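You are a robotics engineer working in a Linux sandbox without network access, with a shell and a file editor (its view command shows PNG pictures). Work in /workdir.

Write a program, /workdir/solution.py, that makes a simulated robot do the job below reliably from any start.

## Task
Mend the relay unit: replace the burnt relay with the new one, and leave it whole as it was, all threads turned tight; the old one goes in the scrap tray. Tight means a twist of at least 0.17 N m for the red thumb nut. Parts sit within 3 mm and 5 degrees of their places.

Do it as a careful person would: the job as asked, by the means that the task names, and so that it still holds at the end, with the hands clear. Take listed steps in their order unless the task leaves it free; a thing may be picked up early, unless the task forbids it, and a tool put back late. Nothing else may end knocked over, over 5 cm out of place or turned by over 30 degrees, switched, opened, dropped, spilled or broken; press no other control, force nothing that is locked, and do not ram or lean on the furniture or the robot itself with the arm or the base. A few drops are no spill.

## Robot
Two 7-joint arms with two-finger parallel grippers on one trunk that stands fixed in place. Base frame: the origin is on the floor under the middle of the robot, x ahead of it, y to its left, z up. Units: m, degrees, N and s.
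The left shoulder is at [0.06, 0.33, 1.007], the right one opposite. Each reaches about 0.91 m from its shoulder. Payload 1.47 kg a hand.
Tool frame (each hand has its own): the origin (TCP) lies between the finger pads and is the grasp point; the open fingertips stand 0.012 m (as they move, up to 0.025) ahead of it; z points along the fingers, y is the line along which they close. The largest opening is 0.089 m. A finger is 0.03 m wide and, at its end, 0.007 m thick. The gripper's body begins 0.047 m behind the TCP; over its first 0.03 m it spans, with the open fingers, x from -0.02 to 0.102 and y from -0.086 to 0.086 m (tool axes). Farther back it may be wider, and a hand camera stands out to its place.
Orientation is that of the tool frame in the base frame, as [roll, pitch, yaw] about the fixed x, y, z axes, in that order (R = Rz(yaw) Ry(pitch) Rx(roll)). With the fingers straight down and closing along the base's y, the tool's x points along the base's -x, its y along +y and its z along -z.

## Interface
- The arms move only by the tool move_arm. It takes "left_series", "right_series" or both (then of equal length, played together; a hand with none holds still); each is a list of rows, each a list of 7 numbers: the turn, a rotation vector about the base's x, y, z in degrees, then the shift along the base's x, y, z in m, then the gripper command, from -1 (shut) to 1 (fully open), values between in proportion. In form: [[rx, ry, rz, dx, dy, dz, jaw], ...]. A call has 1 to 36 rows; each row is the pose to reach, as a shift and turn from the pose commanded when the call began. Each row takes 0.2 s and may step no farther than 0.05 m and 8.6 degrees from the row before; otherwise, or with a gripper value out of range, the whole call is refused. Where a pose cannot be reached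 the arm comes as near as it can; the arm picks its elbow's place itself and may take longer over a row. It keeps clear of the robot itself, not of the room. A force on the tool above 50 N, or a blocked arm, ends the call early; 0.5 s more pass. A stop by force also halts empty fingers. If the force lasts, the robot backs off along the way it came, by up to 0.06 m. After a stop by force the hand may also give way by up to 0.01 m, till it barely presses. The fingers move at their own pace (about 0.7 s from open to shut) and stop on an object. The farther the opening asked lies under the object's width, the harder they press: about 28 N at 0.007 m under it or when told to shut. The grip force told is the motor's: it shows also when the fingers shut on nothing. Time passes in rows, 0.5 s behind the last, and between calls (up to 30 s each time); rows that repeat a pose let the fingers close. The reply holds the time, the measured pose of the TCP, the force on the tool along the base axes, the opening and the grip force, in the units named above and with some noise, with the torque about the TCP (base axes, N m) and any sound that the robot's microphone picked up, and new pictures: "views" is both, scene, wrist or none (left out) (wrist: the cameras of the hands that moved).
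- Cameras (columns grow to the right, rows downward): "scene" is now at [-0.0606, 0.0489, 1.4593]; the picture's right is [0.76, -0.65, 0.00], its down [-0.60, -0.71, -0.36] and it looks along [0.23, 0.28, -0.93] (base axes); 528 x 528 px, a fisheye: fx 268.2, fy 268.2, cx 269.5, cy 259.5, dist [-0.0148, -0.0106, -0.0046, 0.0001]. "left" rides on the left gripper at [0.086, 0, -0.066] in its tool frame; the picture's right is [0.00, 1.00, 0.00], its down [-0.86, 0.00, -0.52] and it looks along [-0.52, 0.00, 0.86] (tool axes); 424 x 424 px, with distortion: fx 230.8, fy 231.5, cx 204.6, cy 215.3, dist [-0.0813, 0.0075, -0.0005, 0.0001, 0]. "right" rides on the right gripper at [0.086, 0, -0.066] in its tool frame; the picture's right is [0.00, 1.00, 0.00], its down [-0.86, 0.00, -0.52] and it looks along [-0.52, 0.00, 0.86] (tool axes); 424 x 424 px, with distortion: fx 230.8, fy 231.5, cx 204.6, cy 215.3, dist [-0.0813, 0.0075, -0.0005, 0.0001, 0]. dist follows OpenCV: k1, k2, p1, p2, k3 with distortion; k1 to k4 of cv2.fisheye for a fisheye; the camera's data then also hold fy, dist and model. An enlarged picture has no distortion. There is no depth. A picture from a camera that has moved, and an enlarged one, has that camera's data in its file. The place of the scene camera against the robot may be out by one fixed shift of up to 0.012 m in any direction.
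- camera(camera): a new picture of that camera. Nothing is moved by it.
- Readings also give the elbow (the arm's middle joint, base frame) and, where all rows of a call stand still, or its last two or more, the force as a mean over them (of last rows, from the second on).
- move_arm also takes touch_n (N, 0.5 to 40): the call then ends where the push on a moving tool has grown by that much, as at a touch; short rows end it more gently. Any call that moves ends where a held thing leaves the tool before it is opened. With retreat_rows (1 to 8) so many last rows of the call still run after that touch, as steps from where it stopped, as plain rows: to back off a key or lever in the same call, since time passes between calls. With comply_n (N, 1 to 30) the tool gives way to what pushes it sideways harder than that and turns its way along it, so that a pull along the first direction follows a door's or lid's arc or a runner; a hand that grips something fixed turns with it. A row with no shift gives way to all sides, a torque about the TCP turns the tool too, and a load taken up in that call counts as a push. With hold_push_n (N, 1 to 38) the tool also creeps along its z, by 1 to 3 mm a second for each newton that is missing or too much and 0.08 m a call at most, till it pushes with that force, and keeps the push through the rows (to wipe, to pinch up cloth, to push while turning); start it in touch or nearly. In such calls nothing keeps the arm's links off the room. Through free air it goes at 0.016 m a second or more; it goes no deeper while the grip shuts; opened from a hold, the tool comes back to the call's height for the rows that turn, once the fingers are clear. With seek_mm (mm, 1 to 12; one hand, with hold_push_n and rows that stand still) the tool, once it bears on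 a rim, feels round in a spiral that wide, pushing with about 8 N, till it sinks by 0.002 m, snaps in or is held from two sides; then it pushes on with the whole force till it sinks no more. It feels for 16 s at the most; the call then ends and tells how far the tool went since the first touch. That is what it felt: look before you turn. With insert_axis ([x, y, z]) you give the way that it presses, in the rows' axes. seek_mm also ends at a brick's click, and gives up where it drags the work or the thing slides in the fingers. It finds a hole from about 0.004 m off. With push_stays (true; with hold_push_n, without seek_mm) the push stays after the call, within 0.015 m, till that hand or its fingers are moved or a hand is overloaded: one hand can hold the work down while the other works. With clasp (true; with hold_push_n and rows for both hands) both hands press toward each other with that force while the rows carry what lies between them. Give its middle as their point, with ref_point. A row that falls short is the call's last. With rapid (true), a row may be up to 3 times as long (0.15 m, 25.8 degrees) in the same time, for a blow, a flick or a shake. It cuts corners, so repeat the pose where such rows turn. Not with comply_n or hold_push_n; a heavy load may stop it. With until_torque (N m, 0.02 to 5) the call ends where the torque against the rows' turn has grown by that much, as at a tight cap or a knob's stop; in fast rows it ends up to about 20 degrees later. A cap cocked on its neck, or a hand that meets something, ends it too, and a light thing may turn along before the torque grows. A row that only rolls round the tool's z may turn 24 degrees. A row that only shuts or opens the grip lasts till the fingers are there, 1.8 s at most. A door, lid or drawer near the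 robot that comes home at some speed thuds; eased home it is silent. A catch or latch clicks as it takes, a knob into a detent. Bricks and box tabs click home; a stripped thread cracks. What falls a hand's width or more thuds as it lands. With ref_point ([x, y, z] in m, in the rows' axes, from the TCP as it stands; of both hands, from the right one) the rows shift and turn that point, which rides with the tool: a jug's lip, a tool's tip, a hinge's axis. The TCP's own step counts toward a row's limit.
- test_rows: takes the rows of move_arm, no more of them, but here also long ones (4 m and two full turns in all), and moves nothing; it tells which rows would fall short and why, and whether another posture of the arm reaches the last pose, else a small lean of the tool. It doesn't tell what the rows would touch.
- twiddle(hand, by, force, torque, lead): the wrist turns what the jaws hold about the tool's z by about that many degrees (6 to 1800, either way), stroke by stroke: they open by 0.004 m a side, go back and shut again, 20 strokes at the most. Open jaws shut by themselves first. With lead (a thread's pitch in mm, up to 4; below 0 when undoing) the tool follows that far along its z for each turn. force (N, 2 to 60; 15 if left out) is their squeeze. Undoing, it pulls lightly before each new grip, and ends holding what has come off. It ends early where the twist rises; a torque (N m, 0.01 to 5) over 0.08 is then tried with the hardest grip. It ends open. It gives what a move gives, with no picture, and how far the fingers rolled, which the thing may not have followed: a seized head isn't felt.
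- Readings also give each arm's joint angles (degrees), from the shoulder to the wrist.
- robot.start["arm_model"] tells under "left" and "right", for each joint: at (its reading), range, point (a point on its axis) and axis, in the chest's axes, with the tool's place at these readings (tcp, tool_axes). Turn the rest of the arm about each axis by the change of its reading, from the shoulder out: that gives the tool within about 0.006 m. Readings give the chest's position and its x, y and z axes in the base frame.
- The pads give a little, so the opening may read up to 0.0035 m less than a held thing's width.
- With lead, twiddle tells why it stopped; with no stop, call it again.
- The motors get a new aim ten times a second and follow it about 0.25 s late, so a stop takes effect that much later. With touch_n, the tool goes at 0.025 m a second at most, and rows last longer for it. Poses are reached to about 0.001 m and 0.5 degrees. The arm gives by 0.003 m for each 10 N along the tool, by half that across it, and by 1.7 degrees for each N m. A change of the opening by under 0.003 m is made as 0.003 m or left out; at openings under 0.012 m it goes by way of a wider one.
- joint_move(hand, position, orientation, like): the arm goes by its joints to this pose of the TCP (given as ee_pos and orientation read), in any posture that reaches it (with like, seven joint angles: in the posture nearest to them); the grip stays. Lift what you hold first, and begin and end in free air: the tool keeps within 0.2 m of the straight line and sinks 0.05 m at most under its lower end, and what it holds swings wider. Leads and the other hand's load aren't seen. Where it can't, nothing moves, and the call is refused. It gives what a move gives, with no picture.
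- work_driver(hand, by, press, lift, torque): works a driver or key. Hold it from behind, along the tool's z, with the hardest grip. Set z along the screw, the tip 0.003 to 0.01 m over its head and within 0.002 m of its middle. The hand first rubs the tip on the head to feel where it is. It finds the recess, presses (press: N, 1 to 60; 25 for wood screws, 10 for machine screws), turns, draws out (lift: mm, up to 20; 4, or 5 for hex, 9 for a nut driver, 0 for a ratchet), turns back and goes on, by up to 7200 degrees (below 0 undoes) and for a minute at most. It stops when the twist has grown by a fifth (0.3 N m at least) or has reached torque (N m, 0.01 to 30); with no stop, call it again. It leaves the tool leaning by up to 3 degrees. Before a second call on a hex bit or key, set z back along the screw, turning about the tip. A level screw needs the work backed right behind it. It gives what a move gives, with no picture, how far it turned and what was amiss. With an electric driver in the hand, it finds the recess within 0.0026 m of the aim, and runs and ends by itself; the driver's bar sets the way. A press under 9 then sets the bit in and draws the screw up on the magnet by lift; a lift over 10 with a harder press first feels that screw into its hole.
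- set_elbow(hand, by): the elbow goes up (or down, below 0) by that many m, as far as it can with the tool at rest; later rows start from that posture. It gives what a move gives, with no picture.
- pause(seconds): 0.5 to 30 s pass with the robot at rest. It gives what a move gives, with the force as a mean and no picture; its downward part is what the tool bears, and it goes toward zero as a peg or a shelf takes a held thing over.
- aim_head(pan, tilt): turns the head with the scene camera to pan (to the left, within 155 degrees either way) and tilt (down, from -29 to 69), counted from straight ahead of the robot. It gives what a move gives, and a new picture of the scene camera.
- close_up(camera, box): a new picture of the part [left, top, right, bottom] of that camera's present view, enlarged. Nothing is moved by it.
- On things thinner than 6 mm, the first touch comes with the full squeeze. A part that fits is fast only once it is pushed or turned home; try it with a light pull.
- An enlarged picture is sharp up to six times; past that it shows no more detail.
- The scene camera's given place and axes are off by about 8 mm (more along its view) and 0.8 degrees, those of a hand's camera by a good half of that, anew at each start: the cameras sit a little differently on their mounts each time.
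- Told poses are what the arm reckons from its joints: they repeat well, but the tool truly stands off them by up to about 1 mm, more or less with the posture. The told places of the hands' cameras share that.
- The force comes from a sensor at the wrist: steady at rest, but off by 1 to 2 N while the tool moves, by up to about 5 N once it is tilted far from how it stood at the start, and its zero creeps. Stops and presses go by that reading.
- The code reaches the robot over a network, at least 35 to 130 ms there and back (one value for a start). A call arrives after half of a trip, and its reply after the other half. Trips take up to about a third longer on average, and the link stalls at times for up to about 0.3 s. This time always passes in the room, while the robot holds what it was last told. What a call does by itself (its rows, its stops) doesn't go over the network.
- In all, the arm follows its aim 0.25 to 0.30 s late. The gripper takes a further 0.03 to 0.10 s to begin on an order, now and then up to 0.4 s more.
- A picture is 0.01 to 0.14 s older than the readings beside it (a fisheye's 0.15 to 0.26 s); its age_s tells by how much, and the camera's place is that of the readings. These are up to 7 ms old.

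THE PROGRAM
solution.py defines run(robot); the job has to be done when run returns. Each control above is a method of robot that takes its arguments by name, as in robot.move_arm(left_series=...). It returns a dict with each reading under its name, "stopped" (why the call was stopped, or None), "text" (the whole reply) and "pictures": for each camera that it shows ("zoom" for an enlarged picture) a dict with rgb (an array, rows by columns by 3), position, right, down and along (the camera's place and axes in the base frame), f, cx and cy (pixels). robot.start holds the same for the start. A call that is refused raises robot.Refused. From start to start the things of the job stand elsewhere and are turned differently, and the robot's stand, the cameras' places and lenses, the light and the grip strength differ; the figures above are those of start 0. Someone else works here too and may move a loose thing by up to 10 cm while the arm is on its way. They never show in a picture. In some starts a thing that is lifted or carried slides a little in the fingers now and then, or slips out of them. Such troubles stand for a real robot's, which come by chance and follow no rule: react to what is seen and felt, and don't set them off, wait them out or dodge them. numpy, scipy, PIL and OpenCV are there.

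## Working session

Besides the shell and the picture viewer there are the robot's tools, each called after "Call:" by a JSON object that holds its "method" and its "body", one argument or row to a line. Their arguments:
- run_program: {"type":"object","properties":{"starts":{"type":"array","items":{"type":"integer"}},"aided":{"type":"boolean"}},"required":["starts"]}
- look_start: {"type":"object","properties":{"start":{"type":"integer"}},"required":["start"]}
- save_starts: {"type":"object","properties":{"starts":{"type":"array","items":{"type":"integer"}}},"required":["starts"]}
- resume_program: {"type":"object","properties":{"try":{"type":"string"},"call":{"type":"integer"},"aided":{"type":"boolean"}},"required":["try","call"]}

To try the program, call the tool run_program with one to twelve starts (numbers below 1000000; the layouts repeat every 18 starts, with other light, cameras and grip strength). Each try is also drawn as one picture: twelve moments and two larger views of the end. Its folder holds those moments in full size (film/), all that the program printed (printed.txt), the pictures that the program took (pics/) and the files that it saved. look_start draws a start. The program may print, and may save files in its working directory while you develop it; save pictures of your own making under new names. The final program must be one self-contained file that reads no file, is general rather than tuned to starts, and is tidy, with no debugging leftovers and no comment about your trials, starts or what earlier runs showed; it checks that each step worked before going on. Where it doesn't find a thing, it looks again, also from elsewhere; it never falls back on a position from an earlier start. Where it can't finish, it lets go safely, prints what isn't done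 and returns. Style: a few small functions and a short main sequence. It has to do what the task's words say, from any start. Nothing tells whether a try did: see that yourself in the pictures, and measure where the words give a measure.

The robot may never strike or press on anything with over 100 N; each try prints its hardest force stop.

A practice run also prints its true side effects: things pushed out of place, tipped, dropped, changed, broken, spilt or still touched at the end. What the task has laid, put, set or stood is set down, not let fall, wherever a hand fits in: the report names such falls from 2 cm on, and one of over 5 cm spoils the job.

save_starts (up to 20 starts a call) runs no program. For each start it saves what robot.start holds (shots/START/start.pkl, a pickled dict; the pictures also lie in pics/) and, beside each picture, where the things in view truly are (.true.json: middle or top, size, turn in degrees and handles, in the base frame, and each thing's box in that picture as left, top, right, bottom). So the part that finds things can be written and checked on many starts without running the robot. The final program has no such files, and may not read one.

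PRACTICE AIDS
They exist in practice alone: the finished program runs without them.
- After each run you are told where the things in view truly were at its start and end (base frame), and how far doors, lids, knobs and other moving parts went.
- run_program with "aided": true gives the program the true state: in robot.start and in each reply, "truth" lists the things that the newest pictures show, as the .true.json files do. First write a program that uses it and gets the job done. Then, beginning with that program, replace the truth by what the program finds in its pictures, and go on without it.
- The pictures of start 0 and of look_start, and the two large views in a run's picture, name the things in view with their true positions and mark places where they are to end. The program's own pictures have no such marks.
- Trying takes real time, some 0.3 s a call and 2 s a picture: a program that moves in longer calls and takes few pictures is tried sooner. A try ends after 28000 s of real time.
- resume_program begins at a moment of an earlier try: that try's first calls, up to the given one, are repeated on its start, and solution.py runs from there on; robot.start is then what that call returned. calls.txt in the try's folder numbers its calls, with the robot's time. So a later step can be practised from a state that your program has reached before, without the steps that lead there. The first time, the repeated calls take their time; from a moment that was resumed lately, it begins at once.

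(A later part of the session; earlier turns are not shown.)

```bash
cd /workdir; python3 -c "
import pickle,json
for i in range(18):
    s=pickle.load(open(f'shots/{i}/start.pkl','rb'))
    print('==',i,s['left_ee_pos'],s['right_ee_pos'],s.get('head pan, tilt'), s.get('chest position'))
    seen={}
    for c in ['scene','left','right']:
        t=json.load(open(f'shots/{i}/pics/000_{c}.true.json'))
        L=t if isinstance(t,list) else t.get('things',t)
        for o in L:
            k=json.dumps({a:b for a,b in o.items() if a not in('box',)})
            seen.setdefault(k,[]).append(c[0])
    for k,v in seen.items(): print('  ',k,''.join(v))
"
```

```text
== 0 [0.4632, 0.3486, 1.1141] [0.3874, -0.0556, 1.0615] [49.7, 68.8] [-0.0001, 0.0001, 1.007]
   {"name": "clear relay cover", "centre": [0.6, 0.15, 0.783], "size": [0.156, 0.052, 0.047], "yaw": -90.0, "tilt": 0, "foot_top_z": [0.76, 0.807]} slr
   {"name": "relay", "centre": [0.6, 0.192, 0.782], "size": [0.028, 0.028, 0.037], "yaw": -90.0, "tilt": 0, "foot_top_z": [0.763, 0.8]} slr
   {"name": "relay", "centre": [0.448, 0.162, 0.754], "size": [0.028, 0.028, 0.037], "yaw": 144.0, "tilt": 90, "foot_top_z": [0.74, 0.768]} slr
   {"name": "relay", "centre": [0.6, 0.108, 0.782], "size": [0.028, 0.028, 0.037], "yaw": -90.0, "tilt": 0, "foot_top_z": [0.763, 0.8]} slr
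   {"name": "red thumb nut", "centre": [0.6, 0.217, 0.814], "size": [0.025, 0.024, 0.014], "yaw": -90.0, "tilt": 0, "foot_top_z": [0.807, 0.821]} slr
   {"name": "red thumb nut", "centre": [0.6, 0.083, 0.814], "size": [0.025, 0.024, 0.014], "yaw": -90.0, "tilt": 0, "foot_top_z": [0.807, 0.821]} slr
   {"name": "burnt relay", "centre": [0.6, 0.15, 0.782], "size": [0.028, 0.028, 0.037], "yaw": -90.0, "tilt": 0, "foot_top_z": [0.763, 0.8]} slr
   {"name": "switcher scrap", "top": [0.502, 0.334, 0.744], "size": [0.104, 0.084], "yaw": -55.0} slr
   {"name": "scrap tray", "centre": [0.502, 0.334, 0.751], "size": [0.11, 0.09, 0.022], "yaw": -55.0, "tilt": 0, "foot_top_z": [0.74, 0.762]} slr
== 1 [0.483, 0.43, 1.064] [0.3859, -0.0665, 1.1049] [13.1, 48.2] [-0.0, -0.0001, 1.0071]
   {"name": "clear relay cover", "centre": [0.6, 0.15, 0.783], "size": [0.156, 0.052, 0.047], "yaw": -90.0, "tilt": 0, "foot_top_z": [0.76, 0.807]} slr
   {"name": "relay", "centre": [0.6, 0.192, 0.782], "size": [0.028, 0.028, 0.037], "yaw": -90.0, "tilt": 0, "foot_top_z": [0.763, 0.8]} slr
   {"name": "relay", "centre": [0.634, -0.051, 0.754], "size": [0.028, 0.028, 0.037], "yaw": -36.0, "tilt": 90, "foot_top_z": [0.74, 0.768]} slr
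   {"name": "relay", "centre": [0.6, 0.108, 0.782], "size": [0.028, 0.028, 0.037], "yaw": -90.0, "tilt": 0, "foot_top_z": [0.763, 0.8]} slr
   {"name": "red thumb nut", "centre": [0.6, 0.217, 0.814], "size": [0.025, 0.024, 0.014], "yaw": -90.0, "tilt": 0, "foot_top_z": [0.807, 0.821]} slr
   {"name": "red thumb nut", "centre": [0.6, 0.083, 0.814], "size": [0.025, 0.024, 0.014], "yaw": -90.0, "tilt": 0, "foot_top_z": [0.807, 0.821]} slr
   {"name": "burnt relay", "centre": [0.6, 0.15, 0.782], "size": [0.028, 0.028, 0.037], "yaw": -90.0, "tilt": 0, "foot_top_z": [0.763, 0.8]} slr
   {"name": "switcher scrap", "top": [0.65, 0.395, 0.744], "size": [0.104, 0.084], "yaw": -93.0} slr
   {"name": "scrap tray", "centre": [0.65, 0.395, 0.751], "size": [0.11, 0.09, 0.022], "yaw": -93.0, "tilt": 0, "foot_top_z": [0.74, 0.762]} slr
== 2 [0.5187, 0.3937, 1.0561] [0.4505, -0.106, 1.0304] [17.0, 55.4] [-0.0, -0.0, 1.0069]
   {"name": "clear relay cover", "centre": [0.6, 0.1, 0.783], "size": [0.156, 0.052, 0.047], "yaw": -90.0, "tilt": 0, "foot_top_z": [0.76, 0.807]} slr
   {"name": "relay", "centre": [0.6, 0.142, 0.782], "size": [0.028, 0.028, 0.037], "yaw": -90.0, "tilt": 0, "foot_top_z": [0.763, 0.8]} slr
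   {"name": "relay", "centre": [0.425, -0.01, 0.754], "size": [0.028, 0.028, 0.037], "yaw": 84.0, "tilt": 90, "foot_top_z": [0.74, 0.768]} slr
   {"name": "relay", "centre": [0.6, 0.058, 0.782], "size": [0.028, 0.028, 0.037], "yaw": -90.0, "tilt": 0, "foot_top_z": [0.763, 0.8]} slr
   {"name": "red thumb nut", "centre": [0.6, 0.167, 0.814], "size": [0.025, 0.024, 0.014], "yaw": -90.0, "tilt": 0, "foot_top_z": [0.807, 0.821]} slr
   {"name": "red thumb nut", "centre": [0.6, 0.033, 0.814], "size": [0.025, 0.024, 0.014], "yaw": -90.0, "tilt": 0, "foot_top_z": [0.807, 0.821]} slr
   {"name": "burnt relay", "centre": [0.6, 0.1, 0.782], "size": [0.028, 0.028, 0.037], "yaw": -90.0, "tilt": 0, "foot_top_z": [0.763, 0.8]} slr
   {"name": "switcher scrap", "top": [0.527, 0.306, 0.744], "size": [0.104, 0.084], "yaw": -68.0} slr
   {"name": "scrap tray", "centre": [0.527, 0.306, 0.751], "size": [0.11, 0.09, 0.022], "yaw": -68.0, "tilt": 0, "foot_top_z": [0.74, 0.762]} slr
   {"name": "nut", "centre": [0.738, -0.3, 0.778], "size": [0.019, 0.016, 0.008], "yaw": -80.0, "tilt": 0, "foot_top_z": [0.774, 0.782]} slr
   {"name": "steel parts dish", "centre": [0.72, -0.32, 0.781], "size": [0.15, 0.146, 0.042], "yaw": -90.0, "tilt": 0, "foot_top_z": [0.76, 0.802]} slr
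== 3 [0.4769, 0.3984, 1.0684] [0.4627, 0.0034, 1.0432] [20.7, 50.4] [0.0001, 0.0, 1.0068]
   {"name": "clear relay cover", "centre": [0.6, 0.15, 0.783], "size": [0.156, 0.052, 0.047], "yaw": -90.0, "tilt": 0, "foot_top_z": [0.76, 0.807]} slr
   {"name": "relay", "centre": [0.6, 0.192, 0.782], "size": [0.028, 0.028, 0.037], "yaw": -90.0, "tilt": 0, "foot_top_z": [0.763, 0.8]} slr
   {"name": "relay", "centre": [0.472, 0.165, 0.754], "size": [0.028, 0.028, 0.037], "yaw": 90.0, "tilt": 90, "foot_top_z": [0.74, 0.768]} slr
   {"name": "relay", "centre": [0.6, 0.108, 0.782], "size": [0.028, 0.028, 0.037], "yaw": -90.0, "tilt": 0, "foot_top_z": [0.763, 0.8]} slr
   {"name": "red thumb nut", "centre": [0.6, 0.217, 0.814], "size": [0.025, 0.024, 0.014], "yaw": -90.0, "tilt": 0, "foot_top_z": [0.807, 0.821]} slr
   {"name": "red thumb nut", "centre": [0.6, 0.083, 0.814], "size": [0.025, 0.024, 0.014], "yaw": -90.0, "tilt": 0, "foot_top_z": [0.807, 0.821]} slr
   {"name": "burnt relay", "centre": [0.6, 0.15, 0.782], "size": [0.028, 0.028, 0.037], "yaw": -90.0, "tilt": 0, "foot_top_z": [0.763, 0.8]} slr
   {"name": "switcher scrap", "top": [0.541, 0.373, 0.744], "size": [0.104, 0.084], "yaw": -72.0} slr
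   {"name": "scrap tray", "centre": [0.541, 0.373, 0.751], "size": [0.11, 0.09, 0.022], "yaw": -72.0, "tilt": 0, "foot_top_z": [0.74, 0.762]} slr
   {"name": "relay unit leaflet", "centre": [0.816, 0.139, 0.873], "size": [0.42, 0.193, 0.265], "yaw": -80.0, "tilt": 0, "foot_top_z": [0.74, 1.005]} slr
   {"name": "wing nut", "centre": [0.702, -0.27, 0.784], "size": [0.038, 0.012, 0.019], "yaw": -90.0, "tilt": 0, "foot_top_z": [0.774, 0.793]} slr
== 4 [0.4611, 0.3101, 1.0257] [0.4742, -0.1294, 1.0409] [17.4, 21.8] [0.0001, 0.0001, 1.0071]
   {"name": "clear relay cover", "centre": [0.65, 0.1, 0.783], "size": [0.156, 0.052, 0.047], "yaw": -90.0, "tilt": 0, "foot_top_z": [0.76, 0.807]} slr
   {"name": "relay", "centre": [0.65, 0.142, 0.782], "size": [0.028, 0.028, 0.037], "yaw": -90.0, "tilt": 0, "foot_top_z": [0.763, 0.8]} slr
   {"name": "relay", "centre": [0.719, -0.038, 0.754], "size": [0.028, 0.028, 0.037], "yaw": 109.0, "tilt": 90, "foot_top_z": [0.74, 0.768]} slr
   {"name": "relay", "centre": [0.65, 0.058, 0.782], "size": [0.028, 0.028, 0.037], "yaw": -90.0, "tilt": 0, "foot_top_z": [0.763, 0.8]} slr
   {"name": "red thumb nut", "centre": [0.65, 0.167, 0.814], "size": [0.025, 0.024, 0.014], "yaw": -90.0, "tilt": 0, "foot_top_z": [0.807, 0.821]} slr
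   {"name": "red thumb nut", "centre": [0.65, 0.033, 0.814], "size": [0.025, 0.024, 0.014], "yaw": -90.0, "tilt": 0, "foot_top_z": [0.807, 0.821]} slr
   {"name": "burnt relay", "centre": [0.65, 0.1, 0.782], "size": [0.028, 0.028, 0.037], "yaw": -90.0, "tilt": 0, "foot_top_z": [0.763, 0.8]} slr
   {"name": "switcher scrap", "top": [0.677, 0.296, 0.744], "size": [0.104, 0.084], "yaw": -123.0} slr
   {"name": "scrap tray", "centre": [0.677, 0.296, 0.751], "size": [0.11, 0.09, 0.022], "yaw": -123.0, "tilt": 0, "foot_top_z": [0.74, 0.762]} slr
   {"name": "steel parts dish", "centre": [0.77, -0.32, 0.781], "size": [0.15, 0.146, 0.042], "yaw": -90.0, "tilt": 0, "foot_top_z": [0.76, 0.802]} slr
   {"name": "nut", "centre": [0.788, -0.3, 0.778], "size": [0.019, 0.016, 0.008], "yaw": -80.0, "tilt": 0, "foot_top_z": [0.774, 0.782]} slr
== 5 [0.4806, 0.2389, 1.0099] [0.4414, -0.1389, 1.0307] [-20.4, 68.8] [-0.0, 0.0001, 1.007]
   {"name": "clear relay cover", "centre": [0.55, 0.1, 0.783], "size": [0.156, 0.052, 0.047], "yaw": -90.0, "tilt": 0, "foot_top_z": [0.76, 0.807]} slr
   {"name": "relay", "centre": [0.55, 0.142, 0.782], "size": [0.028, 0.028, 0.037], "yaw": -90.0, "tilt": 0, "foot_top_z": [0.763, 0.8]} slr
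   {"name": "relay", "centre": [0.533, -0.056, 0.754], "size": [0.028, 0.028, 0.037], "yaw": 43.0, "tilt": 90, "foot_top_z": [0.74, 0.768]} slr
   {"name": "relay", "centre": [0.55, 0.058, 0.782], "size": [0.028, 0.028, 0.037], "yaw": -90.0, "tilt": 0, "foot_top_z": [0.763, 0.8]} slr
   {"name": "red thumb nut", "centre": [0.55, 0.167, 0.814], "size": [0.025, 0.024, 0.014], "yaw": -90.0, "tilt": 0, "foot_top_z": [0.807, 0.821]} slr
   {"name": "red thumb nut", "centre": [0.55, 0.033, 0.814], "size": [0.025, 0.024, 0.014], "yaw": -90.0, "tilt": 0, "foot_top_z": [0.807, 0.821]} slr
   {"name": "burnt relay", "centre": [0.55, 0.1, 0.782], "size": [0.028, 0.028, 0.037], "yaw": -90.0, "tilt": 0, "foot_top_z": [0.763, 0.8]} slr
   {"name": "switcher scrap", "top": [0.39, 0.091, 0.744], "size": [0.104, 0.084], "yaw": -15.0} slr
   {"name": "scrap tray", "centre": [0.39, 0.091, 0.751], "size": [0.11, 0.09, 0.022], "yaw": -15.0, "tilt": 0, "foot_top_z": [0.74, 0.762]} slr
   {"name": "relay unit leaflet", "centre": [0.788, 0.179, 0.873], "size": [0.42, 0.193, 0.265], "yaw": -84.0, "tilt": 0, "foot_top_z": [0.74, 1.005]} slr
   {"name": "wing nut", "centre": [0.652, -0.32, 0.784], "size": [0.038, 0.012, 0.019], "yaw": -90.0, "tilt": 0, "foot_top_z": [0.774, 0.793]} slr
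   {"name": "nut", "centre": [0.688, -0.3, 0.778], "size": [0.019, 0.016, 0.008], "yaw": -80.0, "tilt": 0, "foot_top_z": [0.774, 0.782]} slr
   {"name": "steel parts dish", "centre": [0.67, -0.32, 0.781], "size": [0.15, 0.146, 0.042], "yaw": -90.0, "tilt": 0, "foot_top_z": [0.76, 0.802]} slr
== 6 [0.4368, 0.3147, 1.0475] [0.4564, -0.077, 1.0215] [13.9, 49.2] [0.0002, -0.0001, 1.0071]
   {"name": "clear relay cover", "centre": [0.6, 0.1, 0.783], "size": [0.156, 0.052, 0.047], "yaw": -90.0, "tilt": 0, "foot_top_z": [0.76, 0.807]} slr
   {"name": "relay", "centre": [0.6, 0.142, 0.782], "size": [0.028, 0.028, 0.037], "yaw": -90.0, "tilt": 0, "foot_top_z": [0.763, 0.8]} slr
   {"name": "relay", "centre": [0.518, 0.058, 0.754], "size": [0.028, 0.028, 0.037], "yaw": 141.0, "tilt": 90, "foot_top_z": [0.74, 0.768]} slr
   {"name": "relay", "centre": [0.6, 0.058, 0.782], "size": [0.028, 0.028, 0.037], "yaw": -90.0, "tilt": 0, "foot_top_z": [0.763, 0.8]} slr
   {"name": "red thumb nut", "centre": [0.6, 0.167, 0.814], "size": [0.025, 0.024, 0.014], "yaw": -90.0, "tilt": 0, "foot_top_z": [0.807, 0.821]} slr
   {"name": "red thumb nut", "centre": [0.6, 0.033, 0.814], "size": [0.025, 0.024, 0.014], "yaw": -90.0, "tilt": 0, "foot_top_z": [0.807, 0.821]} slr
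   {"name": "burnt relay", "centre": [0.6, 0.1, 0.782], "size": [0.028, 0.028, 0.037], "yaw": -90.0, "tilt": 0, "foot_top_z": [0.763, 0.8]} slr
   {"name": "switcher scrap", "top": [0.621, 0.341, 0.744], "size": [0.104, 0.084], "yaw": -111.0} slr
   {"name": "scrap tray", "centre": [0.621, 0.341, 0.751], "size": [0.11, 0.09, 0.022], "yaw": -111.0, "tilt": 0, "foot_top_z": [0.74, 0.762]} slr
   {"name": "wing nut", "centre": [0.702, -0.32, 0.784], "size": [0.038, 0.012, 0.019], "yaw": -90.0, "tilt": 0, "foot_top_z": [0.774, 0.793]} slr
   {"name": "steel parts dish", "centre": [0.72, -0.32, 0.781], "size": [0.15, 0.146, 0.042], "yaw": -90.0, "tilt": 0, "foot_top_z": [0.76, 0.802]} slr
== 7 [0.4538, 0.2616, 1.0126] [0.383, -0.082, 1.1145] [11.7, 45.5] [0.0002, -0.0, 1.0071]
   {"name": "clear relay cover", "centre": [0.7, 0.1, 0.783], "size": [0.156, 0.052, 0.047], "yaw": -90.0, "tilt": 0, "foot_top_z": [0.76, 0.807]} slr
   {"name": "relay", "centre": [0.7, 0.142, 0.782], "size": [0.028, 0.028, 0.037], "yaw": -90.0, "tilt": 0, "foot_top_z": [0.763, 0.8]} slr
   {"name": "relay", "centre": [0.606, 0.004, 0.754], "size": [0.028, 0.028, 0.037], "yaw": 118.0, "tilt": 90, "foot_top_z": [0.74, 0.768]} slr
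   {"name": "relay", "centre": [0.7, 0.058, 0.782], "size": [0.028, 0.028, 0.037], "yaw": -90.0, "tilt": 0, "foot_top_z": [0.763, 0.8]} slr
   {"name": "red thumb nut", "centre": [0.7, 0.167, 0.814], "size": [0.025, 0.024, 0.014], "yaw": -90.0, "tilt": 0, "foot_top_z": [0.807, 0.821]} slr
   {"name": "red thumb nut", "centre": [0.7, 0.033, 0.814], "size": [0.025, 0.024, 0.014], "yaw": -90.0, "tilt": 0, "foot_top_z": [0.807, 0.821]} slr
   {"name": "burnt relay", "centre": [0.7, 0.1, 0.782], "size": [0.028, 0.028, 0.037], "yaw": -90.0, "tilt": 0, "foot_top_z": [0.763, 0.8]} slr
   {"name": "switcher scrap", "top": [0.637, 0.284, 0.744], "size": [0.104, 0.084], "yaw": 76.0} slr
   {"name": "scrap tray", "centre": [0.637, 0.284, 0.751], "size": [0.11, 0.09, 0.022], "yaw": 76.0, "tilt": 0, "foot_top_z": [0.74, 0.762]} slr
== 8 [0.4074, 0.2199, 1.1015] [0.3857, -0.0638, 1.096] [15.1, 42.4] [0.0, -0.0, 1.0073]
   {"name": "clear relay cover", "centre": [0.6, 0.1, 0.783], "size": [0.156, 0.052, 0.047], "yaw": -90.0, "tilt": 0, "foot_top_z": [0.76, 0.807]} slr
   {"name": "relay", "centre": [0.6, 0.142, 0.782], "size": [0.028, 0.028, 0.037], "yaw": -90.0, "tilt": 0, "foot_top_z": [0.763, 0.8]} slr
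   {"name": "relay", "centre": [0.754, -0.109, 0.754], "size": [0.028, 0.028, 0.037], "yaw": -71.0, "tilt": 90, "foot_top_z": [0.74, 0.768]} slr
   {"name": "relay", "centre": [0.6, 0.058, 0.782], "size": [0.028, 0.028, 0.037], "yaw": -90.0, "tilt": 0, "foot_top_z": [0.763, 0.8]} slr
   {"name": "red thumb nut", "centre": [0.6, 0.167, 0.814], "size": [0.025, 0.024, 0.014], "yaw": -90.0, "tilt": 0, "foot_top_z": [0.807, 0.821]} slr
   {"name": "red thumb nut", "centre": [0.6, 0.033, 0.814], "size": [0.025, 0.024, 0.014], "yaw": -90.0, "tilt": 0, "foot_top_z": [0.807, 0.821]} slr
   {"name": "burnt relay", "centre": [0.6, 0.1, 0.782], "size": [0.028, 0.028, 0.037], "yaw": -90.0, "tilt": 0, "foot_top_z": [0.763, 0.8]} slr
   {"name": "switcher scrap", "top": [0.578, 0.278, 0.744], "size": [0.104, 0.084], "yaw": -115.0} slr
   {"name": "scrap tray", "centre": [0.578, 0.278, 0.751], "size": [0.11, 0.09, 0.022], "yaw": -115.0, "tilt": 0, "foot_top_z": [0.74, 0.762]} slr
== 9 [0.479, 0.3789, 1.078] [0.4397, -0.1451, 1.0455] [34.2, 55.1] [0.0001, 0.0003, 1.0071]
   {"name": "clear relay cover", "centre": [0.65, 0.1, 0.783], "size": [0.156, 0.052, 0.047], "yaw": -90.0, "tilt": 0, "foot_top_z": [0.76, 0.807]} slr
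   {"name": "relay", "centre": [0.65, 0.142, 0.782], "size": [0.028, 0.028, 0.037], "yaw": -90.0, "tilt": 0, "foot_top_z": [0.763, 0.8]} slr
   {"name": "relay", "centre": [0.696, -0.029, 0.754], "size": [0.028, 0.028, 0.037], "yaw": -169.0, "tilt": 90, "foot_top_z": [0.74, 0.768]} slr
   {"name": "relay", "centre": [0.65, 0.058, 0.782], "size": [0.028, 0.028, 0.037], "yaw": -90.0, "tilt": 0, "foot_top_z": [0.763, 0.8]} slr
   {"name": "red thumb nut", "centre": [0.65, 0.167, 0.814], "size": [0.025, 0.024, 0.014], "yaw": -90.0, "tilt": 0, "foot_top_z": [0.807, 0.821]} slr
   {"name": "red thumb nut", "centre": [0.65, 0.033, 0.814], "size": [0.025, 0.024, 0.014], "yaw": -90.0, "tilt": 0, "foot_top_z": [0.807, 0.821]} slr
   {"name": "burnt relay", "centre": [0.65, 0.1, 0.782], "size": [0.028, 0.028, 0.037], "yaw": -90.0, "tilt": 0, "foot_top_z": [0.763, 0.8]} slr
   {"name": "switcher scrap", "top": [0.658, 0.286, 0.744], "size": [0.104, 0.084], "yaw": -165.0} slr
   {"name": "scrap tray", "centre": [0.658, 0.286, 0.751], "size": [0.11, 0.09, 0.022], "yaw": -165.0, "tilt": 0, "foot_top_z": [0.74, 0.762]} slr
   {"name": "wing nut", "centre": [0.752, -0.32, 0.784], "size": [0.038, 0.012, 0.019], "yaw": -90.0, "tilt": 0, "foot_top_z": [0.774, 0.793]} slr
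== 10 [0.4345, 0.3102, 1.0494] [0.4473, -0.1183, 1.0322] [-5.5, 58.6] [-0.0001, -0.0, 1.0073]
   {"name": "clear relay cover", "centre": [0.55, 0.1, 0.783], "size": [0.156, 0.052, 0.047], "yaw": -90.0, "tilt": 0, "foot_top_z": [0.76, 0.807]} slr
   {"name": "relay", "centre": [0.55, 0.142, 0.782], "size": [0.028, 0.028, 0.037], "yaw": -90.0, "tilt": 0, "foot_top_z": [0.763, 0.8]} slr
   {"name": "relay", "centre": [0.467, -0.082, 0.754], "size": [0.028, 0.028, 0.037], "yaw": 146.0, "tilt": 90, "foot_top_z": [0.74, 0.768]} slr
   {"name": "relay", "centre": [0.55, 0.058, 0.782], "size": [0.028, 0.028, 0.037], "yaw": -90.0, "tilt": 0, "foot_top_z": [0.763, 0.8]} slr
   {"name": "red thumb nut", "centre": [0.55, 0.167, 0.814], "size": [0.025, 0.024, 0.014], "yaw": -90.0, "tilt": 0, "foot_top_z": [0.807, 0.821]} slr
   {"name": "red thumb nut", "centre": [0.55, 0.033, 0.814], "size": [0.025, 0.024, 0.014], "yaw": -90.0, "tilt": 0, "foot_top_z": [0.807, 0.821]} slr
   {"name": "burnt relay", "centre": [0.55, 0.1, 0.782], "size": [0.028, 0.028, 0.037], "yaw": -90.0, "tilt": 0, "foot_top_z": [0.763, 0.8]} slr
   {"name": "switcher scrap", "top": [0.519, 0.304, 0.744], "size": [0.104, 0.084], "yaw": -1.0} slr
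   {"name": "scrap tray", "centre": [0.519, 0.304, 0.751], "size": [0.11, 0.09, 0.022], "yaw": -1.0, "tilt": 0, "foot_top_z": [0.74, 0.762]} slr
   {"name": "nut", "centre": [0.688, -0.3, 0.778], "size": [0.019, 0.016, 0.008], "yaw": -80.0, "tilt": 0, "foot_top_z": [0.774, 0.782]} slr
   {"name": "steel parts dish", "centre": [0.67, -0.32, 0.781], "size": [0.15, 0.146, 0.042], "yaw": -90.0, "tilt": 0, "foot_top_z": [0.76, 0.802]} slr
   {"name": "relay unit leaflet", "centre": [0.747, 0.115, 0.873], "size": [0.42, 0.193, 0.265], "yaw": -107.0, "tilt": 0, "foot_top_z": [0.74, 1.005]} slr
== 11 [0.4095, 0.3437, 1.0426] [0.4622, -0.0311, 1.0139] [30.6, 37.2] [-0.0002, 0.0, 1.007]
   {"name": "clear relay cover", "centre": [0.65, 0.2, 0.783], "size": [0.156, 0.052, 0.047], "yaw": -90.0, "tilt": 0, "foot_top_z": [0.76, 0.807]} slr
   {"name": "relay", "centre": [0.65, 0.242, 0.782], "size": [0.028, 0.028, 0.037], "yaw": -90.0, "tilt": 0, "foot_top_z": [0.763, 0.8]} slr
   {"name": "relay", "centre": [0.739, 0.189, 0.754], "size": [0.028, 0.028, 0.037], "yaw": -160.0, "tilt": 90, "foot_top_z": [0.74, 0.768]} slr
   {"name": "relay", "centre": [0.65, 0.158, 0.782], "size": [0.028, 0.028, 0.037], "yaw": -90.0, "tilt": 0, "foot_top_z": [0.763, 0.8]} slr
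   {"name": "red thumb nut", "centre": [0.65, 0.267, 0.814], "size": [0.025, 0.024, 0.014], "yaw": -90.0, "tilt": 0, "foot_top_z": [0.807, 0.821]} slr
   {"name": "red thumb nut", "centre": [0.65, 0.133, 0.814], "size": [0.025, 0.024, 0.014], "yaw": -90.0, "tilt": 0, "foot_top_z": [0.807, 0.821]} slr
   {"name": "burnt relay", "centre": [0.65, 0.2, 0.782], "size": [0.028, 0.028, 0.037], "yaw": -90.0, "tilt": 0, "foot_top_z": [0.763, 0.8]} slr
   {"name": "switcher scrap", "top": [0.608, 0.428, 0.744], "size": [0.104, 0.084], "yaw": -87.0} slr
   {"name": "scrap tray", "centre": [0.608, 0.428, 0.751], "size": [0.11, 0.09, 0.022], "yaw": -87.0, "tilt": 0, "foot_top_z": [0.74, 0.762]} slr
   {"name": "wing nut", "centre": [0.752, -0.22, 0.784], "size": [0.038, 0.012, 0.019], "yaw": -90.0, "tilt": 0, "foot_top_z": [0.774, 0.793]} slr
   {"name": "steel parts dish", "centre": [0.77, -0.22, 0.781], "size": [0.15, 0.146, 0.042], "yaw": -90.0, "tilt": 0, "foot_top_z": [0.76, 0.802]} slr
   {"name": "nut", "centre": [0.788, -0.2, 0.778], "size": [0.019, 0.016, 0.008], "yaw": -80.0, "tilt": 0, "foot_top_z": [0.774, 0.782]} slr
== 12 [0.434, 0.3612, 1.0518] [0.3855, -0.0688, 1.0828] [20.8, 38.8] [-0.0, 0.0001, 1.0071]
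   {"name": "clear relay cover", "centre": [0.65, 0.1, 0.783], "size": [0.156, 0.052, 0.047], "yaw": -90.0, "tilt": 0, "foot_top_z": [0.76, 0.807]} slr
   {"name": "relay", "centre": [0.65, 0.142, 0.782], "size": [0.028, 0.028, 0.037], "yaw": -90.0, "tilt": 0, "foot_top_z": [0.763, 0.8]} slr
   {"name": "relay", "centre": [0.563, 0.118, 0.754], "size": [0.028, 0.028, 0.037], "yaw": 120.0, "tilt": 90, "foot_top_z": [0.74, 0.768]} slr
   {"name": "relay", "centre": [0.65, 0.058, 0.782], "size": [0.028, 0.028, 0.037], "yaw": -90.0, "tilt": 0, "foot_top_z": [0.763, 0.8]} slr
   {"name": "red thumb nut", "centre": [0.65, 0.167, 0.814], "size": [0.025, 0.024, 0.014], "yaw": -90.0, "tilt": 0, "foot_top_z": [0.807, 0.821]} slr
   {"name": "red thumb nut", "centre": [0.65, 0.033, 0.814], "size": [0.025, 0.024, 0.014], "yaw": -90.0, "tilt": 0, "foot_top_z": [0.807, 0.821]} slr
   {"name": "burnt relay", "centre": [0.65, 0.1, 0.782], "size": [0.028, 0.028, 0.037], "yaw": -90.0, "tilt": 0, "foot_top_z": [0.763, 0.8]} slr
   {"name": "switcher scrap", "top": [0.662, 0.283, 0.744], "size": [0.104, 0.084], "yaw": 13.0} slr
   {"name": "scrap tray", "centre": [0.662, 0.283, 0.751], "size": [0.11, 0.09, 0.022], "yaw": 13.0, "tilt": 0, "foot_top_z": [0.74, 0.762]} slr
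== 13 [0.3912, 0.2461, 1.0508] [0.3809, -0.0918, 1.1054] [4.9, 50.8] [-0.0001, 0.0, 1.0068]
   {"name": "clear relay cover", "centre": [0.6, 0.1, 0.783], "size": [0.156, 0.052, 0.047], "yaw": -90.0, "tilt": 0, "foot_top_z": [0.76, 0.807]} slr
   {"name": "relay", "centre": [0.6, 0.142, 0.782], "size": [0.028, 0.028, 0.037], "yaw": -90.0, "tilt": 0, "foot_top_z": [0.763, 0.8]} slr
   {"name": "relay", "centre": [0.493, 0.087, 0.754], "size": [0.028, 0.028, 0.037], "yaw": -148.0, "tilt": 90, "foot_top_z": [0.74, 0.768]} slr
   {"name": "relay", "centre": [0.6, 0.058, 0.782], "size": [0.028, 0.028, 0.037], "yaw": -90.0, "tilt": 0, "foot_top_z": [0.763, 0.8]} slr
   {"name": "red thumb nut", "centre": [0.6, 0.167, 0.814], "size": [0.025, 0.024, 0.014], "yaw": -90.0, "tilt": 0, "foot_top_z": [0.807, 0.821]} slr
   {"name": "red thumb nut", "centre": [0.6, 0.033, 0.814], "size": [0.025, 0.024, 0.014], "yaw": -90.0, "tilt": 0, "foot_top_z": [0.807, 0.821]} slr
   {"name": "burnt relay", "centre": [0.6, 0.1, 0.782], "size": [0.028, 0.028, 0.037], "yaw": -90.0, "tilt": 0, "foot_top_z": [0.763, 0.8]} slr
   {"name": "switcher scrap", "top": [0.604, 0.275, 0.744], "size": [0.104, 0.084], "yaw": -4.0} slr
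   {"name": "scrap tray", "centre": [0.604, 0.275, 0.751], "size": [0.11, 0.09, 0.022], "yaw": -4.0, "tilt": 0, "foot_top_z": [0.74, 0.762]} slr
== 14 [0.4544, 0.4014, 1.0244] [0.4605, -0.0458, 1.1154] [50.0, 41.4] [-0.0001, 0.0001, 1.007]
   {"name": "clear relay cover", "centre": [0.6, 0.15, 0.783], "size": [0.156, 0.052, 0.047], "yaw": -90.0, "tilt": 0, "foot_top_z": [0.76, 0.807]} slr
   {"name": "relay", "centre": [0.6, 0.192, 0.782], "size": [0.028, 0.028, 0.037], "yaw": -90.0, "tilt": 0, "foot_top_z": [0.763, 0.8]} slr
   {"name": "relay", "centre": [0.409, 0.161, 0.754], "size": [0.028, 0.028, 0.037], "yaw": -67.0, "tilt": 90, "foot_top_z": [0.74, 0.768]} slr
   {"name": "relay", "centre": [0.6, 0.108, 0.782], "size": [0.028, 0.028, 0.037], "yaw": -90.0, "tilt": 0, "foot_top_z": [0.763, 0.8]} slr
   {"name": "red thumb nut", "centre": [0.6, 0.217, 0.814], "size": [0.025, 0.024, 0.014], "yaw": -90.0, "tilt": 0, "foot_top_z": [0.807, 0.821]} slr
   {"name": "red thumb nut", "centre": [0.6, 0.083, 0.814], "size": [0.025, 0.024, 0.014], "yaw": -90.0, "tilt": 0, "foot_top_z": [0.807, 0.821]} slr
   {"name": "burnt relay", "centre": [0.6, 0.15, 0.782], "size": [0.028, 0.028, 0.037], "yaw": -90.0, "tilt": 0, "foot_top_z": [0.763, 0.8]} slr
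   {"name": "switcher scrap", "top": [0.509, 0.352, 0.744], "size": [0.104, 0.084], "yaw": -91.0} slr
   {"name": "scrap tray", "centre": [0.509, 0.352, 0.751], "size": [0.11, 0.09, 0.022], "yaw": -91.0, "tilt": 0, "foot_top_z": [0.74, 0.762]} slr
== 15 [0.4245, 0.5038, 1.1145] [0.4631, -0.0105, 1.0398] [12.4, 55.0] [0.0001, 0.0001, 1.007]
   {"name": "clear relay cover", "centre": [0.65, 0.2, 0.783], "size": [0.156, 0.052, 0.047], "yaw": -90.0, "tilt": 0, "foot_top_z": [0.76, 0.807]} slr
   {"name": "relay", "centre": [0.65, 0.242, 0.782], "size": [0.028, 0.028, 0.037], "yaw": -90.0, "tilt": 0, "foot_top_z": [0.763, 0.8]} slr
   {"name": "relay", "centre": [0.517, 0.296, 0.754], "size": [0.028, 0.028, 0.037], "yaw": -112.0, "tilt": 90, "foot_top_z": [0.74, 0.768]} slr
   {"name": "relay", "centre": [0.65, 0.158, 0.782], "size": [0.028, 0.028, 0.037], "yaw": -90.0, "tilt": 0, "foot_top_z": [0.763, 0.8]} slr
   {"name": "red thumb nut", "centre": [0.65, 0.267, 0.814], "size": [0.025, 0.024, 0.014], "yaw": -90.0, "tilt": 0, "foot_top_z": [0.807, 0.821]} slr
   {"name": "red thumb nut", "centre": [0.65, 0.133, 0.814], "size": [0.025, 0.024, 0.014], "yaw": -90.0, "tilt": 0, "foot_top_z": [0.807, 0.821]} slr
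   {"name": "burnt relay", "centre": [0.65, 0.2, 0.782], "size": [0.028, 0.028, 0.037], "yaw": -90.0, "tilt": 0, "foot_top_z": [0.763, 0.8]} slr
   {"name": "switcher scrap", "top": [0.702, 0.439, 0.744], "size": [0.104, 0.084], "yaw": -97.0} slr
   {"name": "wing nut", "centre": [0.752, -0.22, 0.784], "size": [0.038, 0.012, 0.019], "yaw": -90.0, "tilt": 0, "foot_top_z": [0.774, 0.793]} slr
== 16 [0.4696, 0.4353, 1.0856] [0.4629, -0.0086, 1.0857] [1.6, 56.9] [0.0001, -0.0001, 1.007]
   {"name": "clear relay cover", "centre": [0.6, 0.2, 0.783], "size": [0.156, 0.052, 0.047], "yaw": -90.0, "tilt": 0, "foot_top_z": [0.76, 0.807]} slr
   {"name": "relay", "centre": [0.6, 0.242, 0.782], "size": [0.028, 0.028, 0.037], "yaw": -90.0, "tilt": 0, "foot_top_z": [0.763, 0.8]} slr
   {"name": "relay", "centre": [0.539, 0.021, 0.754], "size": [0.028, 0.028, 0.037], "yaw": -104.0, "tilt": 90, "foot_top_z": [0.74, 0.768]} slr
   {"name": "relay", "centre": [0.6, 0.158, 0.782], "size": [0.028, 0.028, 0.037], "yaw": -90.0, "tilt": 0, "foot_top_z": [0.763, 0.8]} slr
   {"name": "red thumb nut", "centre": [0.6, 0.267, 0.814], "size": [0.025, 0.024, 0.014], "yaw": -90.0, "tilt": 0, "foot_top_z": [0.807, 0.821]} slr
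   {"name": "red thumb nut", "centre": [0.6, 0.133, 0.814], "size": [0.025, 0.024, 0.014], "yaw": -90.0, "tilt": 0, "foot_top_z": [0.807, 0.821]} slr
   {"name": "burnt relay", "centre": [0.6, 0.2, 0.782], "size": [0.028, 0.028, 0.037], "yaw": -90.0, "tilt": 0, "foot_top_z": [0.763, 0.8]} slr
   {"name": "switcher scrap", "top": [0.62, 0.425, 0.744], "size": [0.104, 0.084], "yaw": -83.0} slr
   {"name": "scrap tray", "centre": [0.62, 0.425, 0.751], "size": [0.11, 0.09, 0.022], "yaw": -83.0, "tilt": 0, "foot_top_z": [0.74, 0.762]} slr
   {"name": "wing nut", "centre": [0.702, -0.22, 0.784], "size": [0.038, 0.012, 0.019], "yaw": -90.0, "tilt": 0, "foot_top_z": [0.774, 0.793]} slr
   {"name": "relay unit leaflet", "centre": [0.804, 0.288, 0.873], "size": [0.42, 0.193, 0.265], "yaw": -91.0, "tilt": 0, "foot_top_z": [0.74, 1.005]} slr
== 17 [0.4275, 0.3024, 1.0207] [0.38, -0.0943, 1.0844] [15.9, 60.6] [-0.0001, 0.0002, 1.007]
   {"name": "clear relay cover", "centre": [0.55, 0.1, 0.783], "size": [0.156, 0.052, 0.047], "yaw": -90.0, "tilt": 0, "foot_top_z": [0.76, 0.807]} slr
   {"name": "relay", "centre": [0.55, 0.142, 0.782], "size": [0.028, 0.028, 0.037], "yaw": -90.0, "tilt": 0, "foot_top_z": [0.763, 0.8]} slr
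   {"name": "relay", "centre": [0.55, -0.132, 0.754], "size": [0.028, 0.028, 0.037], "yaw": -173.0, "tilt": 90, "foot_top_z": [0.74, 0.768]} slr
   {"name": "relay", "centre": [0.55, 0.058, 0.782], "size": [0.028, 0.028, 0.037], "yaw": -90.0, "tilt": 0, "foot_top_z": [0.763, 0.8]} slr
   {"name": "red thumb nut", "centre": [0.55, 0.167, 0.814], "size": [0.025, 0.024, 0.014], "yaw": -90.0, "tilt": 0, "foot_top_z": [0.807, 0.821]} slr
   {"name": "red thumb nut", "centre": [0.55, 0.033, 0.814], "size": [0.025, 0.024, 0.014], "yaw": -90.0, "tilt": 0, "foot_top_z": [0.807, 0.821]} slr
   {"name": "burnt relay", "centre": [0.55, 0.1, 0.782], "size": [0.028, 0.028, 0.037], "yaw": -90.0, "tilt": 0, "foot_top_z": [0.763, 0.8]} slr
   {"name": "switcher scrap", "top": [0.553, 0.326, 0.744], "size": [0.104, 0.084], "yaw": -114.0} slr
   {"name": "scrap tray", "centre": [0.553, 0.326, 0.751], "size": [0.11, 0.09, 0.022], "yaw": -114.0, "tilt": 0, "foot_top_z": [0.74, 0.762]} slr
   {"name": "relay unit leaflet", "centre": [0.83, 0.217, 0.873], "size": [0.42, 0.193, 0.265], "yaw": -102.0, "tilt": 0, "foot_top_z": [0.74, 1.005]} slr
```

```bash
cd /workdir; mkdir -p dev; python3 -c "
import pickle,numpy as np
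from PIL import Image
for cam in ['scene','left','right']:
  for part in range(2):
    ims=[]
    for i in range(part*9,part*9+9):
        s=pickle.load(open(f'shots/{i}/start.pkl','rb'))
        ims.append(s['pictures'][cam]['rgb'])
    rows=[np.hstack(ims[r*3:r*3+3]) for r in range(3)]
    Image.fromarray(np.vstack(rows)).save(f'dev/m_{cam}{part}.png')
"
```

```text
(no output)
```

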